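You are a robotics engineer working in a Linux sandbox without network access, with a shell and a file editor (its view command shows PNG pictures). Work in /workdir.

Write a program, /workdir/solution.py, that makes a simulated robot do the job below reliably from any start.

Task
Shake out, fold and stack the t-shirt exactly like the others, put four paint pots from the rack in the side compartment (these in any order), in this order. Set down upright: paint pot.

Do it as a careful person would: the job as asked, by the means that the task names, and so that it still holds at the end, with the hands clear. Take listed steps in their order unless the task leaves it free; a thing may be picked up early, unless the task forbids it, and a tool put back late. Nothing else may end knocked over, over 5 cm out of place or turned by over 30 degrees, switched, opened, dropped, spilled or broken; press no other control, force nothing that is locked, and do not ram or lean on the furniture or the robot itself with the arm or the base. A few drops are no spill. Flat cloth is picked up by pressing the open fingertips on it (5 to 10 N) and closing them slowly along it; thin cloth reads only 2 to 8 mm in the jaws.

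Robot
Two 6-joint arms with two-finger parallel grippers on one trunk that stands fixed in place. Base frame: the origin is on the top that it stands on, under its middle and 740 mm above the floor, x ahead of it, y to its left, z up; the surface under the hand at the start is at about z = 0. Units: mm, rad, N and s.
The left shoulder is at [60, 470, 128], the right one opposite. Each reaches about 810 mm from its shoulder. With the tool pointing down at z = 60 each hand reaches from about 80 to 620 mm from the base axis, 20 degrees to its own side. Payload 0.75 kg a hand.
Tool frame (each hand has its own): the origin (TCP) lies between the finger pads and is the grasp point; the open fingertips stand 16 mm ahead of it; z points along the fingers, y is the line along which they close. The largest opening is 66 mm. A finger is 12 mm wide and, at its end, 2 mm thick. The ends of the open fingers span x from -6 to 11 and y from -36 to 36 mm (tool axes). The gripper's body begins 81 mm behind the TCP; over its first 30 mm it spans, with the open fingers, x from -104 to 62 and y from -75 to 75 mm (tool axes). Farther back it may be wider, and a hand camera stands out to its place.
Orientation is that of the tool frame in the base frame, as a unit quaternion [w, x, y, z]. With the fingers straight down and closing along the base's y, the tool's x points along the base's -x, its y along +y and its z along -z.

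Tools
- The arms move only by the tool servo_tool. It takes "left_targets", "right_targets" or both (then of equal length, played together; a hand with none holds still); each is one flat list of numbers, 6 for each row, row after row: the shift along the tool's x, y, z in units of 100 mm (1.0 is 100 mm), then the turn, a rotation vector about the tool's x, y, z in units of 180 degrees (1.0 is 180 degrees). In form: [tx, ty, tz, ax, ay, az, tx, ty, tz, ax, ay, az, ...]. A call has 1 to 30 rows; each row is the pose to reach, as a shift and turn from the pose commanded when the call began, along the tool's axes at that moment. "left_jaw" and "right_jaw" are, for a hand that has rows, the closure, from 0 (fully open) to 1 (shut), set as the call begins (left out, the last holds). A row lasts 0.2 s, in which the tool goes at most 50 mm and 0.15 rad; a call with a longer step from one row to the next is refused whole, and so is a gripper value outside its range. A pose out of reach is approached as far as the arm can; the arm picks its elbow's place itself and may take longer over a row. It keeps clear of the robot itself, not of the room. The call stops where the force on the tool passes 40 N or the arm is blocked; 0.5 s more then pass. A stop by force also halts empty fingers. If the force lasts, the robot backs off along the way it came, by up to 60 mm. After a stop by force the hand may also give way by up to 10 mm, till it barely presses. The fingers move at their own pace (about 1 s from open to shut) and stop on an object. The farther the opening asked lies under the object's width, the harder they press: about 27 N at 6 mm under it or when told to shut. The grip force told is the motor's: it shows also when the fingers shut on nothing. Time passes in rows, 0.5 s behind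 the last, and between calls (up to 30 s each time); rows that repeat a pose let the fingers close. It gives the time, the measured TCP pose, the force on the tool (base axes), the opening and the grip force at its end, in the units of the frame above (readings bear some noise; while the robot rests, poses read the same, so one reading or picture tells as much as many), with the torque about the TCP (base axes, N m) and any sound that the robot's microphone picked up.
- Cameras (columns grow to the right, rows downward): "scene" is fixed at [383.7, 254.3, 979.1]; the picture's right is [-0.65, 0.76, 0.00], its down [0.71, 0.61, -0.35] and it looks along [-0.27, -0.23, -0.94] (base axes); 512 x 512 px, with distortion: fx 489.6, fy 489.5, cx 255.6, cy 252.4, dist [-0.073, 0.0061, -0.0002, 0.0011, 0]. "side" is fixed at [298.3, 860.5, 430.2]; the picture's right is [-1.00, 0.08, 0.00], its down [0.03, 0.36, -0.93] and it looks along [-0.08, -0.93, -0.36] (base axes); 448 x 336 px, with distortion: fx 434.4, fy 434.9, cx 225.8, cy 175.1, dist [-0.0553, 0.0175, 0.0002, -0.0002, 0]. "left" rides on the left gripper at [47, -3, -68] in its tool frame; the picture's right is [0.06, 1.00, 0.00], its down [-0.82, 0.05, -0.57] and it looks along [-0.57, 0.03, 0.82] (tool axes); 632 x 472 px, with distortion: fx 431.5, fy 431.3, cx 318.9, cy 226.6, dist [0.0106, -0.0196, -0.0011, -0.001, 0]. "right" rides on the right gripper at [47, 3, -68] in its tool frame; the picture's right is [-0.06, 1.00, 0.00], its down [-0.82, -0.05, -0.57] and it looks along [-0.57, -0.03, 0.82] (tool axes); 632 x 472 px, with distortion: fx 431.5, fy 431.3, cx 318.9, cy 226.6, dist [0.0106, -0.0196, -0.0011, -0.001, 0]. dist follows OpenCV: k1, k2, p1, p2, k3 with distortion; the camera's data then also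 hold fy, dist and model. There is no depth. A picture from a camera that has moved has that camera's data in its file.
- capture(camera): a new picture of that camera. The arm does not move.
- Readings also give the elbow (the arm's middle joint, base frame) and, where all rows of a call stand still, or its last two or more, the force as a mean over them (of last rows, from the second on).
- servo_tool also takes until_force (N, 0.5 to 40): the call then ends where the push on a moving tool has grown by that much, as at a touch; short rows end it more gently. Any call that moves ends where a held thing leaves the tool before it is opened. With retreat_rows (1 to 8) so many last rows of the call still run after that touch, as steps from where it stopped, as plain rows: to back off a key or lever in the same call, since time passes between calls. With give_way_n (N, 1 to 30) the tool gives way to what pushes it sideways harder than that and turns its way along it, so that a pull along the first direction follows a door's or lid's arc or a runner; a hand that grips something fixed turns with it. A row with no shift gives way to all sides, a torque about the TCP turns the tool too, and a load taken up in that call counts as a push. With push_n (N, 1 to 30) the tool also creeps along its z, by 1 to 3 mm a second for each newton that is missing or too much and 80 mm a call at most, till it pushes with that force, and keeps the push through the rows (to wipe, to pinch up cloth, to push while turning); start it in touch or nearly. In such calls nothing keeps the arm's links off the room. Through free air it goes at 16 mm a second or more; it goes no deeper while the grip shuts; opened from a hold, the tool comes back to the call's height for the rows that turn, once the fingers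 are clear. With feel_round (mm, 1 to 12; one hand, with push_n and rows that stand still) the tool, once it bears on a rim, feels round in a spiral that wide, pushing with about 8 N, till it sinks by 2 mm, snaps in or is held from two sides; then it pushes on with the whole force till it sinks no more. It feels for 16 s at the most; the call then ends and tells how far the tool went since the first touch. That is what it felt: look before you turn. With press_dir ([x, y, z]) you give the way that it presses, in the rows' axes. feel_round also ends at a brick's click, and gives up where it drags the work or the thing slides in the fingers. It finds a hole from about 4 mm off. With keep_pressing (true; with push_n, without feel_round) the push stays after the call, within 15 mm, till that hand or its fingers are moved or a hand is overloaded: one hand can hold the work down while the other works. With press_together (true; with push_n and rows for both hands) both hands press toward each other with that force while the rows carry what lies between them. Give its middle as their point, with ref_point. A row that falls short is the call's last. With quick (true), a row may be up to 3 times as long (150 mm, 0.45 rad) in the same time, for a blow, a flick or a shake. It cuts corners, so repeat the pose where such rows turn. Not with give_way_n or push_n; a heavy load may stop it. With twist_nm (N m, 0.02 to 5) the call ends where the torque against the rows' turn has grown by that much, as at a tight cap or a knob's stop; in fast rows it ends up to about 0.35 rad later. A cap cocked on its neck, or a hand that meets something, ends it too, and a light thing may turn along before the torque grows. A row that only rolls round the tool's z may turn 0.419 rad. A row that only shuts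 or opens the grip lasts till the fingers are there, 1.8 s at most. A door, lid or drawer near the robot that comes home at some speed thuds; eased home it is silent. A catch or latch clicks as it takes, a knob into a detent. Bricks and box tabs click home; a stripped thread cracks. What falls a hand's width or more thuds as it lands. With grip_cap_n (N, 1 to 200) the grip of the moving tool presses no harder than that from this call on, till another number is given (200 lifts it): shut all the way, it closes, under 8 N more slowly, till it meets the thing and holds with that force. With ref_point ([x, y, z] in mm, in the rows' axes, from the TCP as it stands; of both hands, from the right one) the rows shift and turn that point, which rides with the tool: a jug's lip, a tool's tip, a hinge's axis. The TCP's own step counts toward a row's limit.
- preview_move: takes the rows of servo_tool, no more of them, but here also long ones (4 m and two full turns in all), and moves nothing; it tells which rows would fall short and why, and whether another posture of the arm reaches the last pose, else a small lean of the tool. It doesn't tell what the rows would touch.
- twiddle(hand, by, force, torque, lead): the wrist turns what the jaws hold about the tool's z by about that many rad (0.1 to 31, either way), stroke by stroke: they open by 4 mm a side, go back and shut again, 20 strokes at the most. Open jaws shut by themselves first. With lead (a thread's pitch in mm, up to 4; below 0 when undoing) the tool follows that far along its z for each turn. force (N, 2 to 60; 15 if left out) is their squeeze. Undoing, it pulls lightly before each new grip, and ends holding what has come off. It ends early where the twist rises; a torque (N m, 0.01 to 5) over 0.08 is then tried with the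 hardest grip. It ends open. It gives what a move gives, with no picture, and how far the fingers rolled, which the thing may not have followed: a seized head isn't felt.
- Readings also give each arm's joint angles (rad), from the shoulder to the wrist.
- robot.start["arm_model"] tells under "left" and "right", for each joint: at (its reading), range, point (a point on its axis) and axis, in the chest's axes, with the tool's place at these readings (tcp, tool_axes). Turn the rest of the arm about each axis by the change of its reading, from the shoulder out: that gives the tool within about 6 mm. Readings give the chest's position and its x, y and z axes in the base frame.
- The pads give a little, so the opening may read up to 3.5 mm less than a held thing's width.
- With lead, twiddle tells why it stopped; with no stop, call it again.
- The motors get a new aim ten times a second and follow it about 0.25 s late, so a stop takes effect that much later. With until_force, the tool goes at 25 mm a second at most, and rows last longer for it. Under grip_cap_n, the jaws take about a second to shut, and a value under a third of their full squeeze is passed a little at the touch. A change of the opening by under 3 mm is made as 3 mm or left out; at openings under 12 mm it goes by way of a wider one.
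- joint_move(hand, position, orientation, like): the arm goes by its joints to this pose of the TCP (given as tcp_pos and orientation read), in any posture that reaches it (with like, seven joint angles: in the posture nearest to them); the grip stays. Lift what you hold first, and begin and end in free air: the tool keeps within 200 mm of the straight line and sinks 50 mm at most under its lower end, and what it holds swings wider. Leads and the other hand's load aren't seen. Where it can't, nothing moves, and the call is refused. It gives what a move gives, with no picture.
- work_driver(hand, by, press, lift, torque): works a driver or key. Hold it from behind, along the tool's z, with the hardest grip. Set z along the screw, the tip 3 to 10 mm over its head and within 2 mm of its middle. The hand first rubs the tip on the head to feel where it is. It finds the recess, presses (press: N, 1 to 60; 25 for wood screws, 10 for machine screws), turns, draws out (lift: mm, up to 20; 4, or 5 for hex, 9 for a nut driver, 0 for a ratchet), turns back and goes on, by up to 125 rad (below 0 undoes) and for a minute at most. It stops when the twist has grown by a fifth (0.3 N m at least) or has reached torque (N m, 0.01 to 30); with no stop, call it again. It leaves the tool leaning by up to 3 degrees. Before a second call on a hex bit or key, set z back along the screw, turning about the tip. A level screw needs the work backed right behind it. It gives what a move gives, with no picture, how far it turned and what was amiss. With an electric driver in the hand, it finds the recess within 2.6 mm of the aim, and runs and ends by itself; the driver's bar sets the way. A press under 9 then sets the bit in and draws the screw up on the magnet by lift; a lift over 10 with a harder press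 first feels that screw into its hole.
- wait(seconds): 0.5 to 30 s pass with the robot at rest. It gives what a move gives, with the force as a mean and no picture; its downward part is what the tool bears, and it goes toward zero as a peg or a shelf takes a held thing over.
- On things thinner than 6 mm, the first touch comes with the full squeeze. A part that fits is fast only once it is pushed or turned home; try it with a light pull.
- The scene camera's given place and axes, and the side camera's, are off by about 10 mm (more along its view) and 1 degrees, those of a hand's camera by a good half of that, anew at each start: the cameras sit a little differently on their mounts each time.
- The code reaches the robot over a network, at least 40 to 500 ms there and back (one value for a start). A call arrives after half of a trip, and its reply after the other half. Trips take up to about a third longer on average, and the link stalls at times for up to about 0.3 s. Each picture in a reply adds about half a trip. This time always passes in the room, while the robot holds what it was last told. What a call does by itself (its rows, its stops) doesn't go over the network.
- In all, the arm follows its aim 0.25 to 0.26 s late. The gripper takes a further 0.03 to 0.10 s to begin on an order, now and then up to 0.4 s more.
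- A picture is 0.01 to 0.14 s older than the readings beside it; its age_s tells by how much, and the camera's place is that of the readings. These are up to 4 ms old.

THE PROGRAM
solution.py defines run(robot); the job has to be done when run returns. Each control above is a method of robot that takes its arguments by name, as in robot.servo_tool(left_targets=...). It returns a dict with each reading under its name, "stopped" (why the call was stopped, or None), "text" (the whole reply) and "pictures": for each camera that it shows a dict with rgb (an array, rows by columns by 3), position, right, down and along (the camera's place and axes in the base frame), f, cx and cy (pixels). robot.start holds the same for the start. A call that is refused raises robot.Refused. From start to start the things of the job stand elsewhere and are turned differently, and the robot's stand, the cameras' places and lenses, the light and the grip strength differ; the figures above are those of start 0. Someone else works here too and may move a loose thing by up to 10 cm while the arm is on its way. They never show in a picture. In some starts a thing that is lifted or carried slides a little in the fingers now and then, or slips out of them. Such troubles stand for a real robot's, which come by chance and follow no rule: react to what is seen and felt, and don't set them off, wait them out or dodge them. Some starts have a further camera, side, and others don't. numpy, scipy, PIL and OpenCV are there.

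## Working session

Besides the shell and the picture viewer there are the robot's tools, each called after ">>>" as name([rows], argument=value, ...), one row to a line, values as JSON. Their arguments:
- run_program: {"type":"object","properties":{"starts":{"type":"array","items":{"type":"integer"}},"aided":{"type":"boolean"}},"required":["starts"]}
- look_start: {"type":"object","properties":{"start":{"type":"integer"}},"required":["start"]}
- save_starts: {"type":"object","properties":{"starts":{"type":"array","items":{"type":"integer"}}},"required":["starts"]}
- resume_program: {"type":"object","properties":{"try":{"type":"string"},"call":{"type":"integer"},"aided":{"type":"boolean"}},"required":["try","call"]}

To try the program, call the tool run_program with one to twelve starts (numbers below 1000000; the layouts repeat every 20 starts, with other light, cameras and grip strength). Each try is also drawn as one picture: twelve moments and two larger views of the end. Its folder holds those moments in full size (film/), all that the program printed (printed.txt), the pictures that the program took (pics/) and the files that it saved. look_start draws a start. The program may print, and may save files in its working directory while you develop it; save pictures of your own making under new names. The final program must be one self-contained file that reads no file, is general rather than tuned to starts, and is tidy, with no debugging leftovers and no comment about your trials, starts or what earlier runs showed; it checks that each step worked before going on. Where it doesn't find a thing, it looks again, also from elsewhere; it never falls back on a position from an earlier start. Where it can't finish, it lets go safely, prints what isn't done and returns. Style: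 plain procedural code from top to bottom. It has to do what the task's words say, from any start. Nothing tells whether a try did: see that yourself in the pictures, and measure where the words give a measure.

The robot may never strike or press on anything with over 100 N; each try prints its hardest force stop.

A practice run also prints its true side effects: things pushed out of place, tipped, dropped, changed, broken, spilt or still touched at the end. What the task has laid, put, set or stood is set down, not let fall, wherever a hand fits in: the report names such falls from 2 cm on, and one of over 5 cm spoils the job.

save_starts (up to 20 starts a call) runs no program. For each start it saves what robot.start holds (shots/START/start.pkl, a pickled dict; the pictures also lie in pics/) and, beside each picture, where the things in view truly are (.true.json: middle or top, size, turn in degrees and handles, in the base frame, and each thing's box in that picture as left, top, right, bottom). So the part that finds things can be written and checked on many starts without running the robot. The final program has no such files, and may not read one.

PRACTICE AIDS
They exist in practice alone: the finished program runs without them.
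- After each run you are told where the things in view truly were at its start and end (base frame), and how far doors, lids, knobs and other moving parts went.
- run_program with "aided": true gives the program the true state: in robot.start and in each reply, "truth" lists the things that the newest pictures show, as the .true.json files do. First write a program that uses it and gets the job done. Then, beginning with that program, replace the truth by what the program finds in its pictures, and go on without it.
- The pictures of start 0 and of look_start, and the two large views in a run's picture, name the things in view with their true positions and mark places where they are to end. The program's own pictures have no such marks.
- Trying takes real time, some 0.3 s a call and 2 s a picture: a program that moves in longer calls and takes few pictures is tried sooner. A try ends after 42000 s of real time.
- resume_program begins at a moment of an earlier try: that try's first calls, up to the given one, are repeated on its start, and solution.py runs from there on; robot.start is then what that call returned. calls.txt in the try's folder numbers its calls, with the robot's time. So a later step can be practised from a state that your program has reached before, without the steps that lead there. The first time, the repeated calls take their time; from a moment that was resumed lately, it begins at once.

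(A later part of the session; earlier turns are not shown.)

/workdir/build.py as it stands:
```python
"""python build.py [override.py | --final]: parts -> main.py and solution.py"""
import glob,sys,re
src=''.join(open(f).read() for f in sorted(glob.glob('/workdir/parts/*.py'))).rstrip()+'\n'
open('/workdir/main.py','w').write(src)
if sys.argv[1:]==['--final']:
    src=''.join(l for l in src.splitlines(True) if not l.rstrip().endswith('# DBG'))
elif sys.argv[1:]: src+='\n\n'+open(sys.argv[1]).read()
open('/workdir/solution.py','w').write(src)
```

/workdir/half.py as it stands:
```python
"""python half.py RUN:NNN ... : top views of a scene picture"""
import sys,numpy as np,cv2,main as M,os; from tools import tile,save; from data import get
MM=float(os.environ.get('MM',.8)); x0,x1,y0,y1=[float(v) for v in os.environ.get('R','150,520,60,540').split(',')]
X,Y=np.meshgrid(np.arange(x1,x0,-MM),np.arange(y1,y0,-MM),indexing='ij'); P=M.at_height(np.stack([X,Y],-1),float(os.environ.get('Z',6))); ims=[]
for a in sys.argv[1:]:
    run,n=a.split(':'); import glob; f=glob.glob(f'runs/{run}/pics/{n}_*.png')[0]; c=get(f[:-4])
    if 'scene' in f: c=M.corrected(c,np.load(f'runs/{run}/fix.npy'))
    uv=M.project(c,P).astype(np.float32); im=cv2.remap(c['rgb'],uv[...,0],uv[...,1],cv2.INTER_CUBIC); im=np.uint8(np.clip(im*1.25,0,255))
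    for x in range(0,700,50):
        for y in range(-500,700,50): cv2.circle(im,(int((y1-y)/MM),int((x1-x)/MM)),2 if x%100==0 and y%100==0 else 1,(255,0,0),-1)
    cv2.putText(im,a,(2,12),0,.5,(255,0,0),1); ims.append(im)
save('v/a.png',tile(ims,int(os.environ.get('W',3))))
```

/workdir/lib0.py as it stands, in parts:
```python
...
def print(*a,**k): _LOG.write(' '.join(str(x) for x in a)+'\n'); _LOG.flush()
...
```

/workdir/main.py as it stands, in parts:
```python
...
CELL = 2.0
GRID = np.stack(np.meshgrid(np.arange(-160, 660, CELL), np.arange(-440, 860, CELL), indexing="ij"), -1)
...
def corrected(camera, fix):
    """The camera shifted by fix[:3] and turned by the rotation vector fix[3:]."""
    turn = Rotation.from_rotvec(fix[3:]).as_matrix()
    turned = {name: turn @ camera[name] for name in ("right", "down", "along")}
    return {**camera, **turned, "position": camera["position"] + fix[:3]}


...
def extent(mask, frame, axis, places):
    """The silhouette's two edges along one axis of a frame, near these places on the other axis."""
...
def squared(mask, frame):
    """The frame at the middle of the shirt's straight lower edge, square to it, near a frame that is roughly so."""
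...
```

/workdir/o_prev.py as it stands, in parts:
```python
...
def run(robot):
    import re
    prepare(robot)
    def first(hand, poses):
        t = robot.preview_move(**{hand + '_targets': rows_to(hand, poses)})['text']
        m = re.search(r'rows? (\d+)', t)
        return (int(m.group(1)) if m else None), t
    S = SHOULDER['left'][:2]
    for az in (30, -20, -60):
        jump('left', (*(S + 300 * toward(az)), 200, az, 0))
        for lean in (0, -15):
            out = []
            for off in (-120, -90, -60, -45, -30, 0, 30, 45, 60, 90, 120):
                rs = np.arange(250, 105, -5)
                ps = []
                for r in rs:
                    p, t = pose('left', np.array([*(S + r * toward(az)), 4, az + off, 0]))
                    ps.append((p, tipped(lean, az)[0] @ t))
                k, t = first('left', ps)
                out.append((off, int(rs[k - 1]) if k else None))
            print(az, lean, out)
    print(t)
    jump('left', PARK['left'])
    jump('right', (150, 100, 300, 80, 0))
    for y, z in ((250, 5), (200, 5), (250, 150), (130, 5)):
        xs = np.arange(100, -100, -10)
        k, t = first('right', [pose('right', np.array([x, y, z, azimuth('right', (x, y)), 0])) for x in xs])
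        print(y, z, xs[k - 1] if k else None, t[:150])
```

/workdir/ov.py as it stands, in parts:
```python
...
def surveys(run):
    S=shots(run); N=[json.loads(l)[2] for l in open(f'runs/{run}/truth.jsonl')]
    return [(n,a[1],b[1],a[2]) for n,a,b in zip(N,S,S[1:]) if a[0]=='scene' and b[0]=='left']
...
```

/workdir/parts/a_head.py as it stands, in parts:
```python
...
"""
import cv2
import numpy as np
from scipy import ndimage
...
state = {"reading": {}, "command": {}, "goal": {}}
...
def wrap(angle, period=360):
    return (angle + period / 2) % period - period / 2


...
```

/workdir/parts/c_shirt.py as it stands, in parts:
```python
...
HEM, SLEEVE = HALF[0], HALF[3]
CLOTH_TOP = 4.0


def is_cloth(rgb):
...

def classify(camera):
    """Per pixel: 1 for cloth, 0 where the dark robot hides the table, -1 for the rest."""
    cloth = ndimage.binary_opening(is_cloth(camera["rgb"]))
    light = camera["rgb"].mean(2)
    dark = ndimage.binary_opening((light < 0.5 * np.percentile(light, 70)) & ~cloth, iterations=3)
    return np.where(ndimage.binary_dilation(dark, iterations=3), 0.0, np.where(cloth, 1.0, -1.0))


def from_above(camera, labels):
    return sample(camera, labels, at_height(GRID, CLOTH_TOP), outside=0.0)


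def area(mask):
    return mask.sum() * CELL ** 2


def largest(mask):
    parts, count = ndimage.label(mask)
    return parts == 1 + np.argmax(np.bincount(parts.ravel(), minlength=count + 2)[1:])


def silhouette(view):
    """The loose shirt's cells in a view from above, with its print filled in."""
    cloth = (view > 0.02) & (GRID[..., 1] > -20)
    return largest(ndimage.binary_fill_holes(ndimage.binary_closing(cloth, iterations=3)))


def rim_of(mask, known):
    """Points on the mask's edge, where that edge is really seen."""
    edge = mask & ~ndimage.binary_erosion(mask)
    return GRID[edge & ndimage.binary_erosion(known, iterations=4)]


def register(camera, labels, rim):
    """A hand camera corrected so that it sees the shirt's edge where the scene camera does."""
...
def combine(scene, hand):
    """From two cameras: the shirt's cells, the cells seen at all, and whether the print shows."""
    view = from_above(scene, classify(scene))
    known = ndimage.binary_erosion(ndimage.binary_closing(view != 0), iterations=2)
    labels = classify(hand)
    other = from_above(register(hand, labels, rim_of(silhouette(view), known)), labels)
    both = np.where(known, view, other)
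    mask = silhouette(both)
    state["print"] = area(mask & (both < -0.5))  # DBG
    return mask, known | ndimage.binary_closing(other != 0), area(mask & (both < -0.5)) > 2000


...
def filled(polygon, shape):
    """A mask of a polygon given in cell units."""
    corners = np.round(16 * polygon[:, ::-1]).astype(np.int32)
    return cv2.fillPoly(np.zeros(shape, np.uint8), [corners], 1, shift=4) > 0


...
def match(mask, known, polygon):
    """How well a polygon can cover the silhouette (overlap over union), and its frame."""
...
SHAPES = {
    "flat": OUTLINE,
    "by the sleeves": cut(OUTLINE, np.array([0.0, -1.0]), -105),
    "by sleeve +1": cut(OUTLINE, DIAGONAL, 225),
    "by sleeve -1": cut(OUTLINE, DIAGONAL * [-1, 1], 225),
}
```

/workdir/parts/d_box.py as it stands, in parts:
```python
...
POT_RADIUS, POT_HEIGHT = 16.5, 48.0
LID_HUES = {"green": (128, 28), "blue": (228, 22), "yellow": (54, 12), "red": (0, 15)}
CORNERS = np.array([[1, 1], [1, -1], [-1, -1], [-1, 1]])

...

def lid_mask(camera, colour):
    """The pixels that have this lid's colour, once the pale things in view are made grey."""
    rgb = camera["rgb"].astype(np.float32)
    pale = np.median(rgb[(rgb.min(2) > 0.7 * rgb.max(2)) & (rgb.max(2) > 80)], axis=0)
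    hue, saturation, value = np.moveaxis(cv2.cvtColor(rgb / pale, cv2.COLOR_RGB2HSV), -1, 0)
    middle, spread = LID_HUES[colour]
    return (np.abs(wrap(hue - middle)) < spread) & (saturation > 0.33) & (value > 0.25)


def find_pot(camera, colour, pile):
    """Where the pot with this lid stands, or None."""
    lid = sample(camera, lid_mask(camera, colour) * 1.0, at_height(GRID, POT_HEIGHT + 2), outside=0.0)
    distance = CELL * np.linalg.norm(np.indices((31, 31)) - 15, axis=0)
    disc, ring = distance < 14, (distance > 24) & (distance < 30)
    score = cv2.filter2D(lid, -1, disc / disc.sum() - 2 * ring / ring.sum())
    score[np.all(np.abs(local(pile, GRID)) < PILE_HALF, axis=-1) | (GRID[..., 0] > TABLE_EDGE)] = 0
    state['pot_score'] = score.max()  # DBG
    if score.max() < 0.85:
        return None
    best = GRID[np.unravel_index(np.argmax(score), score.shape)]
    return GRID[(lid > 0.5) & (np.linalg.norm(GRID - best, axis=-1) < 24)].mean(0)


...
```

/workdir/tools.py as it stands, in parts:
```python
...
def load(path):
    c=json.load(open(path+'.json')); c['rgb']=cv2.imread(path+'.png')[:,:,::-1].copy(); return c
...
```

View /workdir/v/a.png

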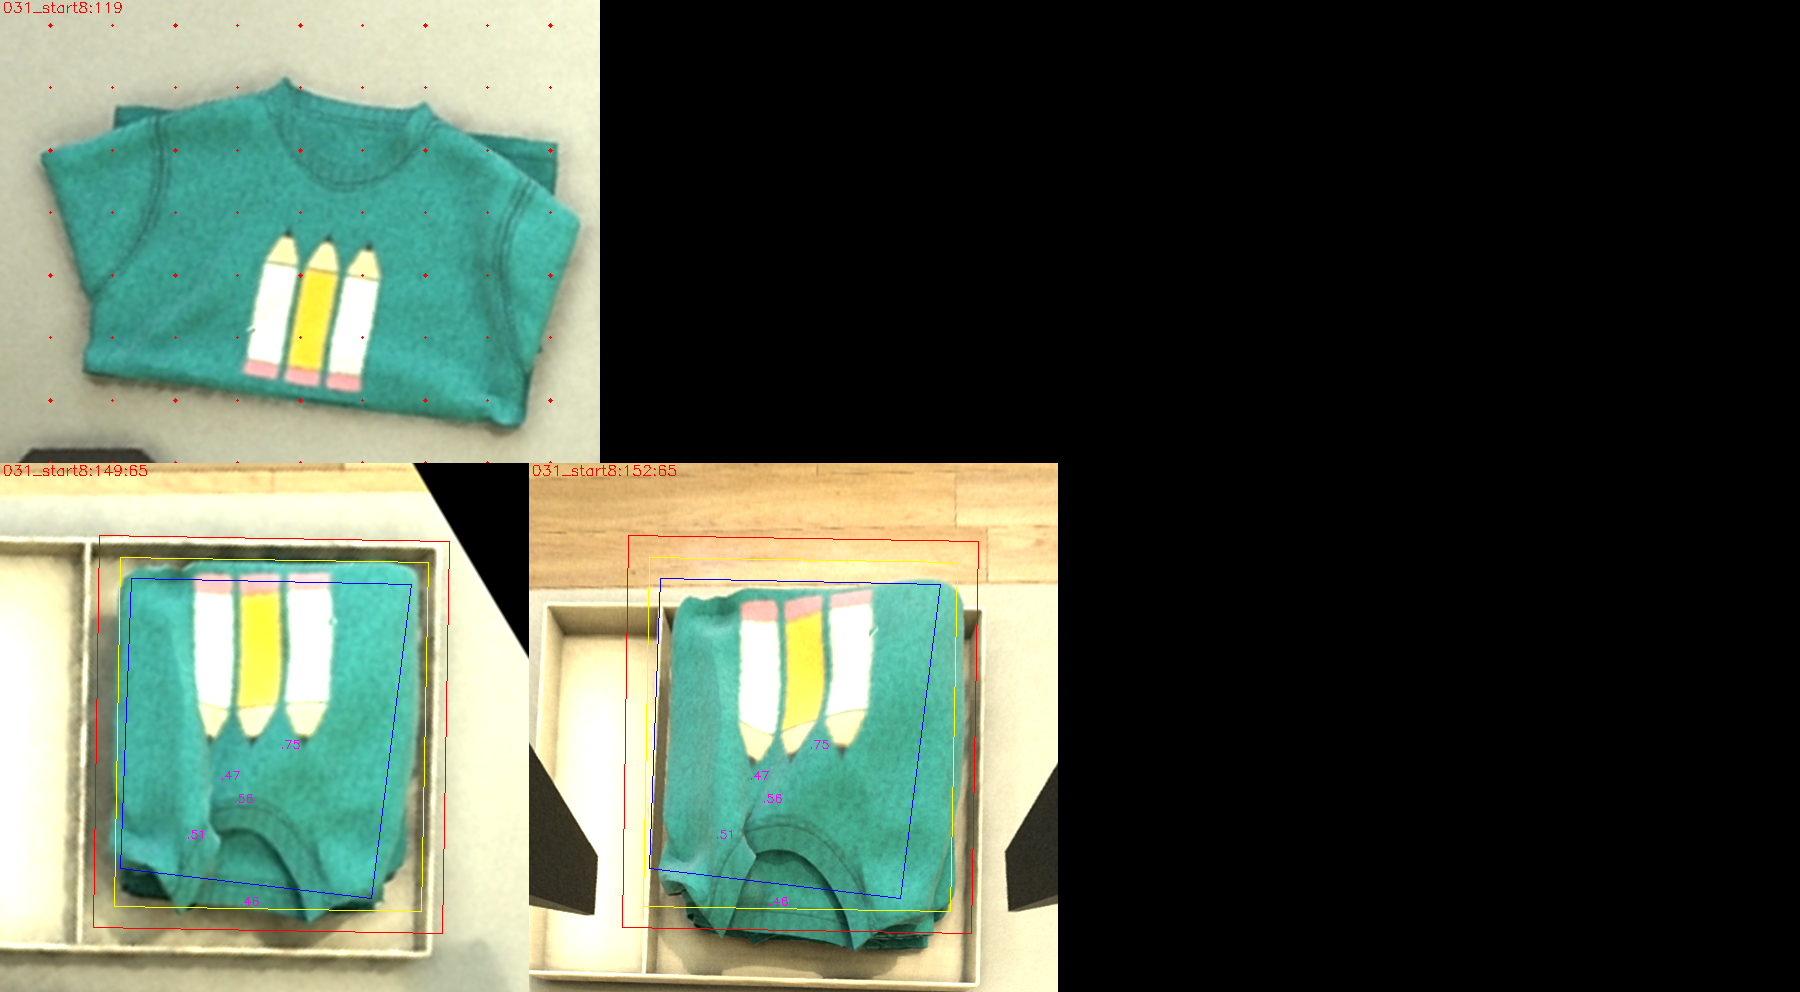

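```bash
cd /workdir && cp -r parts parts_031 && python - <<'E'
import re
def sub(f,a,b):
    s=open(f).read(); assert s.count(a)==1,(f,a,s.count(a)); open(f,'w').write(s.replace(a,b))
sub('parts/a_head.py','import cv2\n','import re\n\nimport cv2\n')
# colour mask moves to the shirt part
s=open('parts/d_box.py').read()
i=s.index('def lid_mask'); j=s.index('def find_pot')
s=s[:i]+s[j:]
s=s.replace('LID_HUES = {"green": (128, 28), "blue": (228, 22), "yellow": (54, 12), "red": (0, 15)}\n','').replace('lid_mask','colour_mask')
open('parts/d_box.py','w').write(s)
s=open('parts/i_pots.py').read().replace('LID_HUES','HUES'); open('parts/i_pots.py','w').write(s)
sub('parts/c_shirt.py','CLOTH_TOP = 4.0\n','CLOTH_TOP = 4.0\nHUES = {"green": (128, 28), "blue": (228, 22), "yellow": (54, 12), "red": (0, 15)}\n')
sub('parts/c_shirt.py','def classify(camera):','''def colour_mask(camera, colour):
    """The pixels that have this colour, once the pale things in view are made grey."""
    rgb = camera["rgb"].astype(np.float32)
    pale = np.median(rgb[(rgb.min(2) > 0.7 * rgb.max(2)) & (rgb.max(2) > 80)], axis=0)
    hue, saturation, value = np.moveaxis(cv2.cvtColor(rgb / pale, cv2.COLOR_RGB2HSV), -1, 0)
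    middle, spread = HUES[colour]
    return (np.abs(wrap(hue - middle)) < spread) & (saturation > 0.33) & (value > 0.25)


def classify(camera):''')
sub('parts/c_shirt.py','''    other = from_above(register(hand, labels, rim_of(silhouette(view), known)), labels)
    both = np.where(known, view, other)
    mask = silhouette(both)
    state["print"] = area(mask & (both < -0.5))  # DBG
    return mask, known | ndimage.binary_closing(other != 0), area(mask & (both < -0.5)) > 2000
''','''    other = from_above(register(hand, labels, rim_of(silhouette(view), known)), labels)
    both = np.where(known, view, other)
    mask = with_print(silhouette(both), from_above(scene, colour_mask(scene, "yellow") * 1.0) > 0.5)
    state["print"] = area(mask & (both < -0.5))  # DBG
    return mask, known | ndimage.binary_closing(other != 0), area(mask & (both < -0.5)) > 900
''')
sub('parts/c_shirt.py','def rim_of(mask, known):','''def with_print(mask, yellow):
    """The silhouette without the notch that the print makes where it meets an edge."""
    if not mask.any():
        return mask
    hull = filled(cv2.convexHull(np.argwhere(mask).astype(np.int32))[:, 0], mask.shape)
    middle = largest(ndimage.binary_opening(yellow & hull & (GRID[..., 1] > 70), iterations=3))
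    return ndimage.binary_fill_holes(mask | (hull & (CELL * ndimage.distance_transform_edt(~middle) < 42) & middle.any()))


def rim_of(mask, known):''')
E
python build.py && cat > t15.py <<'E'
import sys,numpy as np,main as M,json; from data import *; from ov import surveys
from multiprocessing import Pool
def one(run):
    out=[]
    for n,a,b,T in surveys(run)[1:]:
        sc=M.corrected(get(a),np.load(f'runs/{run}/fix.npy')); mask,known,up=M.combine(sc,get(b))
        y=M.from_above(sc,M.colour_mask(sc,'yellow')*1.)>.5
        s=f'{run} #{n} area {M.area(mask):.0f} print {M.state["print"]} yellow {M.area(y&mask)}'
        if M.area(mask)>80000:
            f={k:M.match(mask,known,p) for k,p in M.SHAPES.items()}; nm=max(f,key=lambda k:f[k][0]); fr=f[nm][1]
            s+=' '+str([round(v[0],2) for v in f.values()])+f' {np.round(fr)} flat {np.round(f["flat"][1])}'
            if nm in('flat','by the sleeves') and abs(M.wrap(fr[2]-180))<30:
                try:
                    q=M.squared(mask,fr); e=M.extent(mask,q,0,np.arange(-260,-19,30)); h=M.extent(mask,q,1,np.arange(-150,151,50))[:,1]
                    s+=f'\n      D {np.round(q)} lo {np.int32(e[:,0])} hi {np.int32(e[:,1])} hem {np.int32(h)}'
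                except M.Setback as x: s+=str(x)
        out.append(s)
    return '\n'.join(out)
if __name__=='__main__':
    with Pool(2) as p: print('\n'.join(p.map(one,[f'{sys.argv[1]}_start{s}' for s in sys.argv[2:]])))
E
time python t15.py 011 0 1 2 3 4 5 6 7 8 9 10 11 | sed 's/011_start//'
```

```text
0 #28 area 93564 print 12.0 yellow 0.0 [0.65, 0.72, 0.72, 0.77] [293. 444. 323.] flat [266. 453. 322.]
0 #50 area 98240 print 76.0 yellow 0.0 [0.67, 0.76, 0.75, 0.78] [288. 435. 325.] flat [255. 454. 323.]
0 #72 area 89596 print 48.0 yellow 0.0 [0.64, 0.76, 0.71, 0.76] [280. 442. 326.] flat [259. 444. 327.]
0 #98 area 93764 print 4.0 yellow 0.0 [0.71, 0.78, 0.8, 0.78] [309. 193.  49.] flat [665. 178. 141.]
0 #108 area 97288 print 8.0 yellow 0.0 [0.63, 0.71, 0.77, 0.77] [200. 326. 352.] flat [644. 265. 166.]
0 #133 area 72208 print 240.0 yellow 0.0
0 #157 area 71948 print 8.0 yellow 0.0
0 #180 area 103700 print 80.0 yellow 0.0 [0.7, 0.7, 0.87, 0.75] [301. 169.  48.] flat [302. 169.  48.]
1 #17 area 54308 print 12.0 yellow 0.0
1 #39 area 99344 print 12.0 yellow 0.0 [0.57, 0.67, 0.81, 0.86] [265. 461. 327.] flat [553. 390. 184.]
1 #52 area 140396 print 56.0 yellow 0.0 [0.77, 0.76, 0.79, 0.75] [217.  74.  69.] flat [200.  76.  67.]
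1 #74 area 108416 print 20.0 yellow 0.0 [0.63, 0.71, 0.91, 0.78] [304. 167.  48.] flat [298. 182.  43.]
1 #92 area 125040 print 24.0 yellow 0.0 [0.72, 0.9, 0.75, 0.76] [637. 316. 180.] flat [569. 336. 184.]
      D [190. 330. 175.] lo [-173 -172 -172 -173 -171 -172 -172 -171 -162] hi [256 170 170 172 171 169 169 170 164] hem [ -2   2   3   4   3  -1 -11]
1 #111 area 123900 print 12.0 yellow 0.0 [0.77, 0.94, 0.78, 0.78] [165.  47.  68.] flat [  9. 402. 339.]
1 #123 area 123944 print 20.0 yellow 0.0 [0.77, 0.94, 0.78, 0.78] [167.  47.  68.] flat [ 10. 402. 339.]
1 #135 area 123940 print 20.0 yellow 0.0 [0.77, 0.94, 0.78, 0.78] [167.  47.  68.] flat [ 10. 402. 339.]
2 #17 area 45540 print 28.0 yellow 0.0
2 #40 area 133452 print 28.0 yellow 0.0 [0.78, 0.94, 0.73, 0.73] [637. 351. 183.] flat [626. 358. 184.]
      D [177. 315. 181.] lo [-153 -155 -154 -156 -157 -156 -158 -159 -160] hi [218 186 187 186 186 187 187 158 161] hem [-5  0  2  1  0  0 -1]
2 #53 area 150540 print 84.0 yellow 0.0 [0.85, 0.81, 0.71, 0.69] [222.  41.  69.] flat [222.  41.  69.]
2 #65 area 152132 print 32.0 yellow 0.0 [0.87, 0.76, 0.73, 0.71] [247.  57.  77.] flat [247.  57.  77.]
2 #78 area 131032 print 80.0 yellow 0.0 [0.77, 0.79, 0.78, 0.75] [491. 382. 214.] flat [244.  78.  78.]
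2 #103 area 96384 print 32.0 yellow 0.0 [0.67, 0.72, 0.81, 0.79] [355. 210.  50.] flat [295. 384. 340.]
2 #117 area 58272 print 132.0 yellow 0.0
2 #142 area 69660 print 32.0 yellow 0.0
3 #28 area 63396 print 12.0 yellow 0.0
3 #52 area 79372 print 4176.0 yellow 576.0
3 #74 area 110732 print 12.0 yellow 0.0 [0.62, 0.73, 0.79, 0.9] [256. 462. 327.] flat [563. 380. 181.]
3 #87 area 140452 print 9540.0 yellow 1908.0 [0.82, 0.79, 0.78, 0.7] [213.  64.  81.] flat [213.  64.  81.]
3 #105 area 136152 print 24.0 yellow 0.0 [0.77, 0.79, 0.78, 0.77] [252.  11.  82.] flat [237.  86.  75.]
3 #127 area 107332 print 16.0 yellow 0.0 [0.62, 0.72, 0.8, 0.91] [273. 464. 326.] flat [266. 188.  51.]
3 #139 area 132476 print 8996.0 yellow 1768.0 [0.76, 0.79, 0.84, 0.76] [261.  84.  79.] flat [238.  81.  77.]
3 #156 area 152064 print 9880.0 yellow 1900.0 [0.87, 0.82, 0.71, 0.69] [593. 340. 186.] flat [593. 340. 186.]
      D [167. 306. 179.] lo [-156 -160 -163 -163 -165 -168 -170 -171 -171] hi [253 187 183 178 172 165 163 168 172] hem [ 0  1  2  0  0  0 -7]
4 #27 area 96296 print 5696.0 yellow 1280.0 [0.58, 0.63, 0.77, 0.8] [294. 448. 322.] flat [266. 448. 323.]
4 #50 area 97876 print 4128.0 yellow 780.0 [0.56, 0.63, 0.75, 0.78] [289. 448. 325.] flat [275. 209.  45.]
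4 #73 area 105204 print 8.0 yellow 0.0 [0.63, 0.73, 0.9, 0.79] [309. 161.  45.] flat [284. 197.  43.]
4 #83 area 92032 print 36.0 yellow 0.0 [0.53, 0.65, 0.79, 0.75] [371. 109.  70.] flat [279. 526. 282.]
4 #106 area 93820 print 44.0 yellow 0.0 [0.55, 0.68, 0.78, 0.83] [293. 476. 323.] flat [569. 380. 184.]
4 #119 area 153280 print 10068.0 yellow 1984.0 [0.87, 0.77, 0.72, 0.69] [226.  92.  73.] flat [226.  92.  73.]
4 #132 area 164716 print 44.0 yellow 0.0 [0.93, 0.74, 0.67, 0.66] [216.  70.  74.] flat [216.  70.  74.]
4 #143 area 126152 print 48.0 yellow 0.0 [0.8, 0.76, 0.75, 0.79] [260. 546. 256.] flat [260. 546. 256.]
4 #154 area 81592 print 0.0 yellow 0.0 [0.52, 0.55, 0.67, 0.64] [112. 205.  25.] flat [239. 532. 257.]
5 #29 area 123948 print 7964.0 yellow 1704.0 [0.69, 0.86, 0.76, 0.79] [657. 346. 174.] flat [599. 367. 176.]
      D [206. 399. 173.] lo [-182 -180 -179 -180 -179 -178 -179 -176 -173] hi [222 228 195 166 169 171 173 173 174] hem [ 0  0  2  2  2  0 -4]
5 #52 area 80456 print 24.0 yellow 0.0 [0.48, 0.55, 0.68, 0.65] [302. 177.  44.] flat [318. 157.  49.]
5 #76 area 116224 print 52.0 yellow 0.0 [0.67, 0.75, 0.92, 0.8] [294. 204.  44.] flat [288. 209.  42.]
5 #93 area 126000 print 16.0 yellow 0.0 [0.72, 0.88, 0.77, 0.79] [642. 368. 181.] flat [571. 383. 184.]
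      D [200. 378. 176.] lo [-178 -177 -176 -178 -178 -178 -177 -176 -171] hi [255 217 169 170 170 168 170 170 171] hem [0 0 0 0 0 0 1]
5 #107 area 134780 print 2628.0 yellow 304.0 [0.77, 0.93, 0.74, 0.74] [208.  75.  72.] flat [ 32. 425. 342.]
5 #119 area 160076 print 44.0 yellow 0.0 [0.9, 0.75, 0.69, 0.68] [188.  87.  68.] flat [188.  87.  68.]
5 #134 area 153040 print 32.0 yellow 0.0 [0.89, 0.78, 0.71, 0.69] [216.  83.  74.] flat [216.  83.  74.]
5 #148 area 154788 print 32.0 yellow 0.0 [0.89, 0.75, 0.71, 0.7] [207.  88.  74.] flat [207.  88.  74.]
6 #29 area 116844 print 16.0 yellow 0.0 [0.79, 0.88, 0.78, 0.82] [670. 340. 172.] flat [670. 338. 172.]
      D [221. 400. 173.] lo [-187 -177 -176 -177 -176 -178 -180 -180 -175] hi [209 210 174 166 168 175 176 176 177] hem [-2  0  1  1  2  0 -3]
6 #43 area 176668 print 10108.0 yellow 1888.0 [0.96, 0.73, 0.64, 0.64] [211.  64.  73.] flat [211.  64.  73.]
6 #56 area 160952 print 100.0 yellow 0.0 [0.91, 0.79, 0.68, 0.67] [194.  67.  66.] flat [194.  67.  66.]
6 #69 area 168932 print 56.0 yellow 0.0 [0.93, 0.74, 0.66, 0.65] [205.  64.  69.] flat [205.  64.  69.]
6 #80 area 135736 print 80.0 yellow 0.0 [0.83, 0.77, 0.73, 0.76] [289. 522. 251.] flat [289. 522. 251.]
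7 #30 area 113308 print 12.0 yellow 0.0 [0.66, 0.82, 0.77, 0.83] [294. 485. 328.] flat [564. 426. 190.]
7 #49 area 152168 print 32.0 yellow 0.0 [0.85, 0.75, 0.7, 0.73] [441. 398. 223.] flat [441. 398. 223.]
7 #59 area 142948 print 36.0 yellow 0.0 [0.8, 0.78, 0.73, 0.74] [437. 365. 210.] flat [437. 365. 210.]
      D [115. 140. 220.] lo [-286 -245 -192 -183 -171 -161 -145 -148 -148] hi [207 155 155 156 156 156 154 152 148] hem [-11  -2  -7   6  16  24  27]
7 #82 area 110112 print 0.0 yellow 0.0 [0.66, 0.73, 0.8, 0.92] [263. 455. 326.] flat [269. 458. 324.]
7 #96 area 155428 print 9692.0 yellow 1736.0 [0.9, 0.8, 0.73, 0.7] [195.  65.  72.] flat [195.  65.  72.]
7 #115 area 154492 print 64.0 yellow 0.0 [0.88, 0.76, 0.72, 0.68] [182.  70.  67.] flat [182.  70.  67.]
7 #128 area 155740 print 52.0 yellow 0.0 [0.87, 0.76, 0.71, 0.69] [231.  56.  76.] flat [231.  56.  76.]
7 #147 area 127264 print 5080.0 yellow 644.0 [0.77, 0.79, 0.78, 0.76] [322. 553. 249.] flat [223. 105.  84.]
8 #30 area 108076 print 44.0 yellow 0.0 [0.68, 0.74, 0.8, 0.91] [301. 514. 324.] flat [295. 515. 325.]
8 #50 area 136100 print 10060.0 yellow 1968.0 [0.78, 0.78, 0.81, 0.75] [242.  79.  75.] flat [223.  74.  76.]
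8 #67 area 142400 print 10560.0 yellow 2060.0 [0.81, 0.89, 0.72, 0.73] [635. 345. 184.] flat [611. 329. 181.]
      D [166. 321. 177.] lo [-156 -160 -162 -163 -167 -171 -170 -172 -172] hi [246 192 188 184 179 175 174 170 172] hem [-4  0  3  4  2  0 -9]
8 #80 area 159524 print 10308.0 yellow 1984.0 [0.9, 0.79, 0.69, 0.68] [190.  67.  69.] flat [190.  67.  69.]
8 #93 area 161040 print 36.0 yellow 0.0 [0.92, 0.79, 0.67, 0.67] [194.  66.  69.] flat [194.  66.  69.]
8 #106 area 164992 print 44.0 yellow 0.0 [0.93, 0.75, 0.67, 0.65] [186.  59.  70.] flat [186.  59.  70.]
8 #117 area 127416 print 44.0 yellow 0.0 [0.83, 0.78, 0.75, 0.76] [261. 517. 251.] flat [261. 517. 251.]
9 #17 area 56488 print 36.0 yellow 0.0
9 #40 area 122436 print 7748.0 yellow 1700.0 [0.7, 0.74, 0.8, 0.89] [269. 485. 323.] flat [265. 485. 323.]
9 #53 area 163952 print 48.0 yellow 0.0 [0.93, 0.74, 0.68, 0.67] [214.  82.  73.] flat [214.  82.  73.]
9 #64 area 130536 print 20.0 yellow 0.0 [0.83, 0.78, 0.75, 0.78] [269. 545. 256.] flat [269. 545. 256.]
9 #75 area 88116 print 12.0 yellow 0.0 [0.55, 0.57, 0.67, 0.65] [122. 209.  22.] flat [256. 546. 256.]
10 #30 area 55928 print 4.0 yellow 0.0
10 #55 area 112400 print 4.0 yellow 0.0 [0.64, 0.82, 0.75, 0.81] [669. 401. 180.] flat [287. 227.  81.]
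      D [215. 407. 180.] lo [-190 -178 -180 -183 -181 -181 -181 -181 -179] hi [195 167 169 168 170 174 176 178 178] hem [-1  1  1  1  1  0 -4]
10 #65 area 115276 print 20.0 yellow 0.0 [0.67, 0.83, 0.75, 0.79] [646. 273. 162.] flat [347. 563. 267.]
      D [217. 413. 164.] lo [-209 -188 -187 -185 -182 -182 -181 -180 -177] hi [197 162 163 165 168 171 172 175 177] hem [-2  0  2  2  2  0 -4]
10 #79 area 133380 print 1500.0 yellow 28.0 [0.78, 0.95, 0.72, 0.74] [213.  61.  72.] flat [ 32. 412. 342.]
10 #91 area 133348 print 1484.0 yellow 28.0 [0.78, 0.95, 0.73, 0.74] [214.  61.  72.] flat [ 32. 412. 342.]
10 #105 area 133480 print 1484.0 yellow 28.0 [0.78, 0.95, 0.74, 0.74] [209.  60.  72.] flat [ 33. 413. 342.]
10 #117 area 133540 print 1476.0 yellow 32.0 [0.78, 0.95, 0.74, 0.74] [210.  60.  72.] flat [ 32. 412. 342.]
10 #129 area 133664 print 1480.0 yellow 28.0 [0.78, 0.95, 0.74, 0.74] [211.  61.  72.] flat [ 32. 412. 342.]
11 #17 area 52588 print 20.0 yellow 0.0
11 #40 area 105200 print 40.0 yellow 0.0 [0.62, 0.7, 0.79, 0.9] [274. 429. 327.] flat [287. 430. 330.]
11 #60 area 142668 print 24.0 yellow 0.0 [0.8, 0.79, 0.76, 0.72] [174.  63.  65.] flat [174.  63.  65.]
11 #90 area 97832 print 40.0 yellow 0.0 [0.58, 0.63, 0.79, 0.76] [310. 218.  46.] flat [251. 435. 330.]
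11 #114 area 115084 print 3284.0 yellow 448.0 [0.64, 0.72, 0.79, 0.91] [259. 481. 325.] flat [539. 390. 180.]
11 #128 area 158824 print 92.0 yellow 0.0 [0.88, 0.74, 0.7, 0.68] [209.  62.  68.] flat [209.  62.  68.]
11 #143 area 160784 print 80.0 yellow 0.0 [0.9, 0.75, 0.69, 0.67] [197.  71.  70.] flat [197.  71.  70.]
real	0m43.060s
user	1m16.785s
sys	0m3.034s
```

```bash
cd /workdir && for r in 024 025 027 028; do echo $r; grep -E "F hold|half|^#[45] cap scene" runs/${r}_start8/log.txt | cut -c1-260 | head -4; grep -A9 "F hold" runs/${r}_start8/log.txt | grep -E "servo" | tail -2 | cut -c1-170; done; grep "cap scene" runs/028_start8/log.txt | head -9 | cut -c1-140
```

```text
024
#4 cap scene TRUE [[188, 486, 2], [161, 159, 3], [527, 64, 12], [483, 584, 1]] [466, 315, 2] 0.78 33.0
  F hold [635.6 336.5 183. ] [393.  165.8] [376.4 482.2] 718
  half [202.5 297.8 172.9] True [-174.   175.  -190.3  198.6 -203.   228.4 -180.9  186. ] [-215.6    1.7 -235.9    0.  -256.7   -0.2 -249.8    0.  -259.2   -0.4 -232.9   -0.2 -215.    -1.4]
#10[51s] servo t=155.5  | l [378 479  18] e=[-1  2  7] F=[-1  0  7] w=4.2 | r [389 164  16] e=[-1 -1 17] F=[-1 -4  5] w=2.9
#11[23s] servo t=158.4  | l [484 436 331] e=[0 2 1] F=[-14   1 -10] w=3.5 | r [452 124 318] e=[  2   9 -12] F=[ 8 12  2] w=2.9
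025
#4 cap scene TRUE [[188, 486, 2], [161, 159, 3], [527, 64, 12], [483, 584, 1]] [466, 315, 2] 0.78 33.0
  F hold [635.6 336.5 183. ] [419.1 165.8] [402.3 484. ] 730
  half [240.3 308.3 176.3] False [-180.3  180.9 -198.   202.8 -190.3  162.5 -190.1  160.8] [-211.6   40.8 -218.5   37.6 -221.8   24.6 -220.4  -63.5 -220.3   28.1 -217.7   25.2 -214.8   20. ]
#9[7s] servo t=149.9  | l [404 481  18] e=[-1  2  9] F=[ 0  0 11] w=31.9 | r [418 160  16] e=[ 2 -5 16] F=[ -8 -16   5] w=31.7
#10[8s] servo t=150.8  | l [403 481  18] e=[-1  2  9] F=[ 0  1 12] w=31.9 | r [419 161  16] e=[ 3 -3 22] F=[ -8 -15   8] w=31.7
027
#4 cap scene TRUE [[463, 443, 2], [432, 106, 10], [331, 168, 9], [385, 477, 1]] [440, 269, 6] 0.5 34.0
  half [208.4 307.5 173.1] False [-168.4  179.1 -178.9  202.1 -186.3  202.7 -176.3  176.2] [-249.9    0.6 -253.9   -0.1 -256.    -2.7 -253.5  -99.8 -249.3   -0.8 -245.3   -0.7 -239.8   -1.2]
028
#4 cap scene TRUE [[188, 486, 2], [161, 159, 3], [527, 64, 12], [483, 584, 1]] [466, 315, 2] 0.78 33.0
  F hold [635.6 336.5 183. ] [403.  165.8] [386.4 482.1] 722
  half [201.4 297.7 172.7] True [-176.6  177.4 -186.8  201.2 -199.3  230.9 -177.6  180.6] [-228.1   -0.4 -228.2   -0.2 -242.2    1.  -240.     0.9 -248.2    0.6 -225.8   -1.  -215.7    0.7]
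#10[91s] servo t=155.9  | l [388 479  18] e=[0 2 8] F=[ 0  1 12] w=3.5 | r [400 160  17] e=[ 0 -4 12] F=[ -5 -11   4] w=3.7
#11[38s] servo t=158.8  | l [487 437 334] e=[3 2 4] F=[-15   1 -12] w=3.3 | r [452 124 311] e=[  2  10 -19] F=[ 7 12  0] w=3.5
#3 cap scene TRUE [[188, 486, 2], [161, 159, 3], [527, 64, 12], [483, 584, 1]] [466, 315, 2] 0.78 33.0
#4 cap scene TRUE [[188, 486, 2], [161, 159, 3], [527, 64, 12], [483, 584, 1]] [466, 315, 2] 0.78 33.0
#7 cap scene TRUE [[188, 486, 2], [161, 159, 3], [527, 64, 12], [483, 584, 1]] [466, 315, 2] 0.78 33.0
#13 cap scene TRUE [[461, 456, 99], [392, 140, 95], [439, 146, 168], [468, 474, 150]] [475, 270, 80] 0.15 332.0
#16 cap scene TRUE [[615, 399, -37], [564, 75, -46], [608, 86, 30], [623, 417, 16]] [629, 217, -57] 0.14 192.0
#22 cap scene TRUE [[437, 446, 2], [404, 91, 6], [331, 134, 9], [403, 474, 4]] [437, 254, 2] 0.49 25.0
#25 cap scene TRUE [[437, 446, 2], [404, 91, 6], [331, 134, 9], [403, 474, 4]] [437, 254, 2] 0.49 25.0
#33 cap scene TRUE [[366, 205, 209], [391, 218, 441], [384, 145, 448], [322, 134, 135]] [362, 215, 407] 0.12 508.0
#36 cap scene TRUE [[238, -164, 262], [286, -156, 438], [375, -157, 428], [284, -225, 181]] [267, -163, 461] 0.12 515.0
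```

```bash
cd /workdir && ls runs/028_start8/pics | grep -E "scene|left" | grep png | head -12 | tr '\n' ' '; R=120,600,20,640 MM=.8 W=2 python half.py 028_start8:$(ls runs/028_start8/pics | grep scene.png | head -3 | tail -1 | cut -d_ -f1) 028_start8:$(ls runs/028_start8/pics | grep left.png | head -2 | tail -1 | cut -d_ -f1)
```

```text
089_left.png 092_scene.png 093_scene.png 094_left.png 096_scene.png 103_scene.png 106_scene.png 113_scene.png 114_left.png 116_scene.png 120_left.png 125_scene.png 
```

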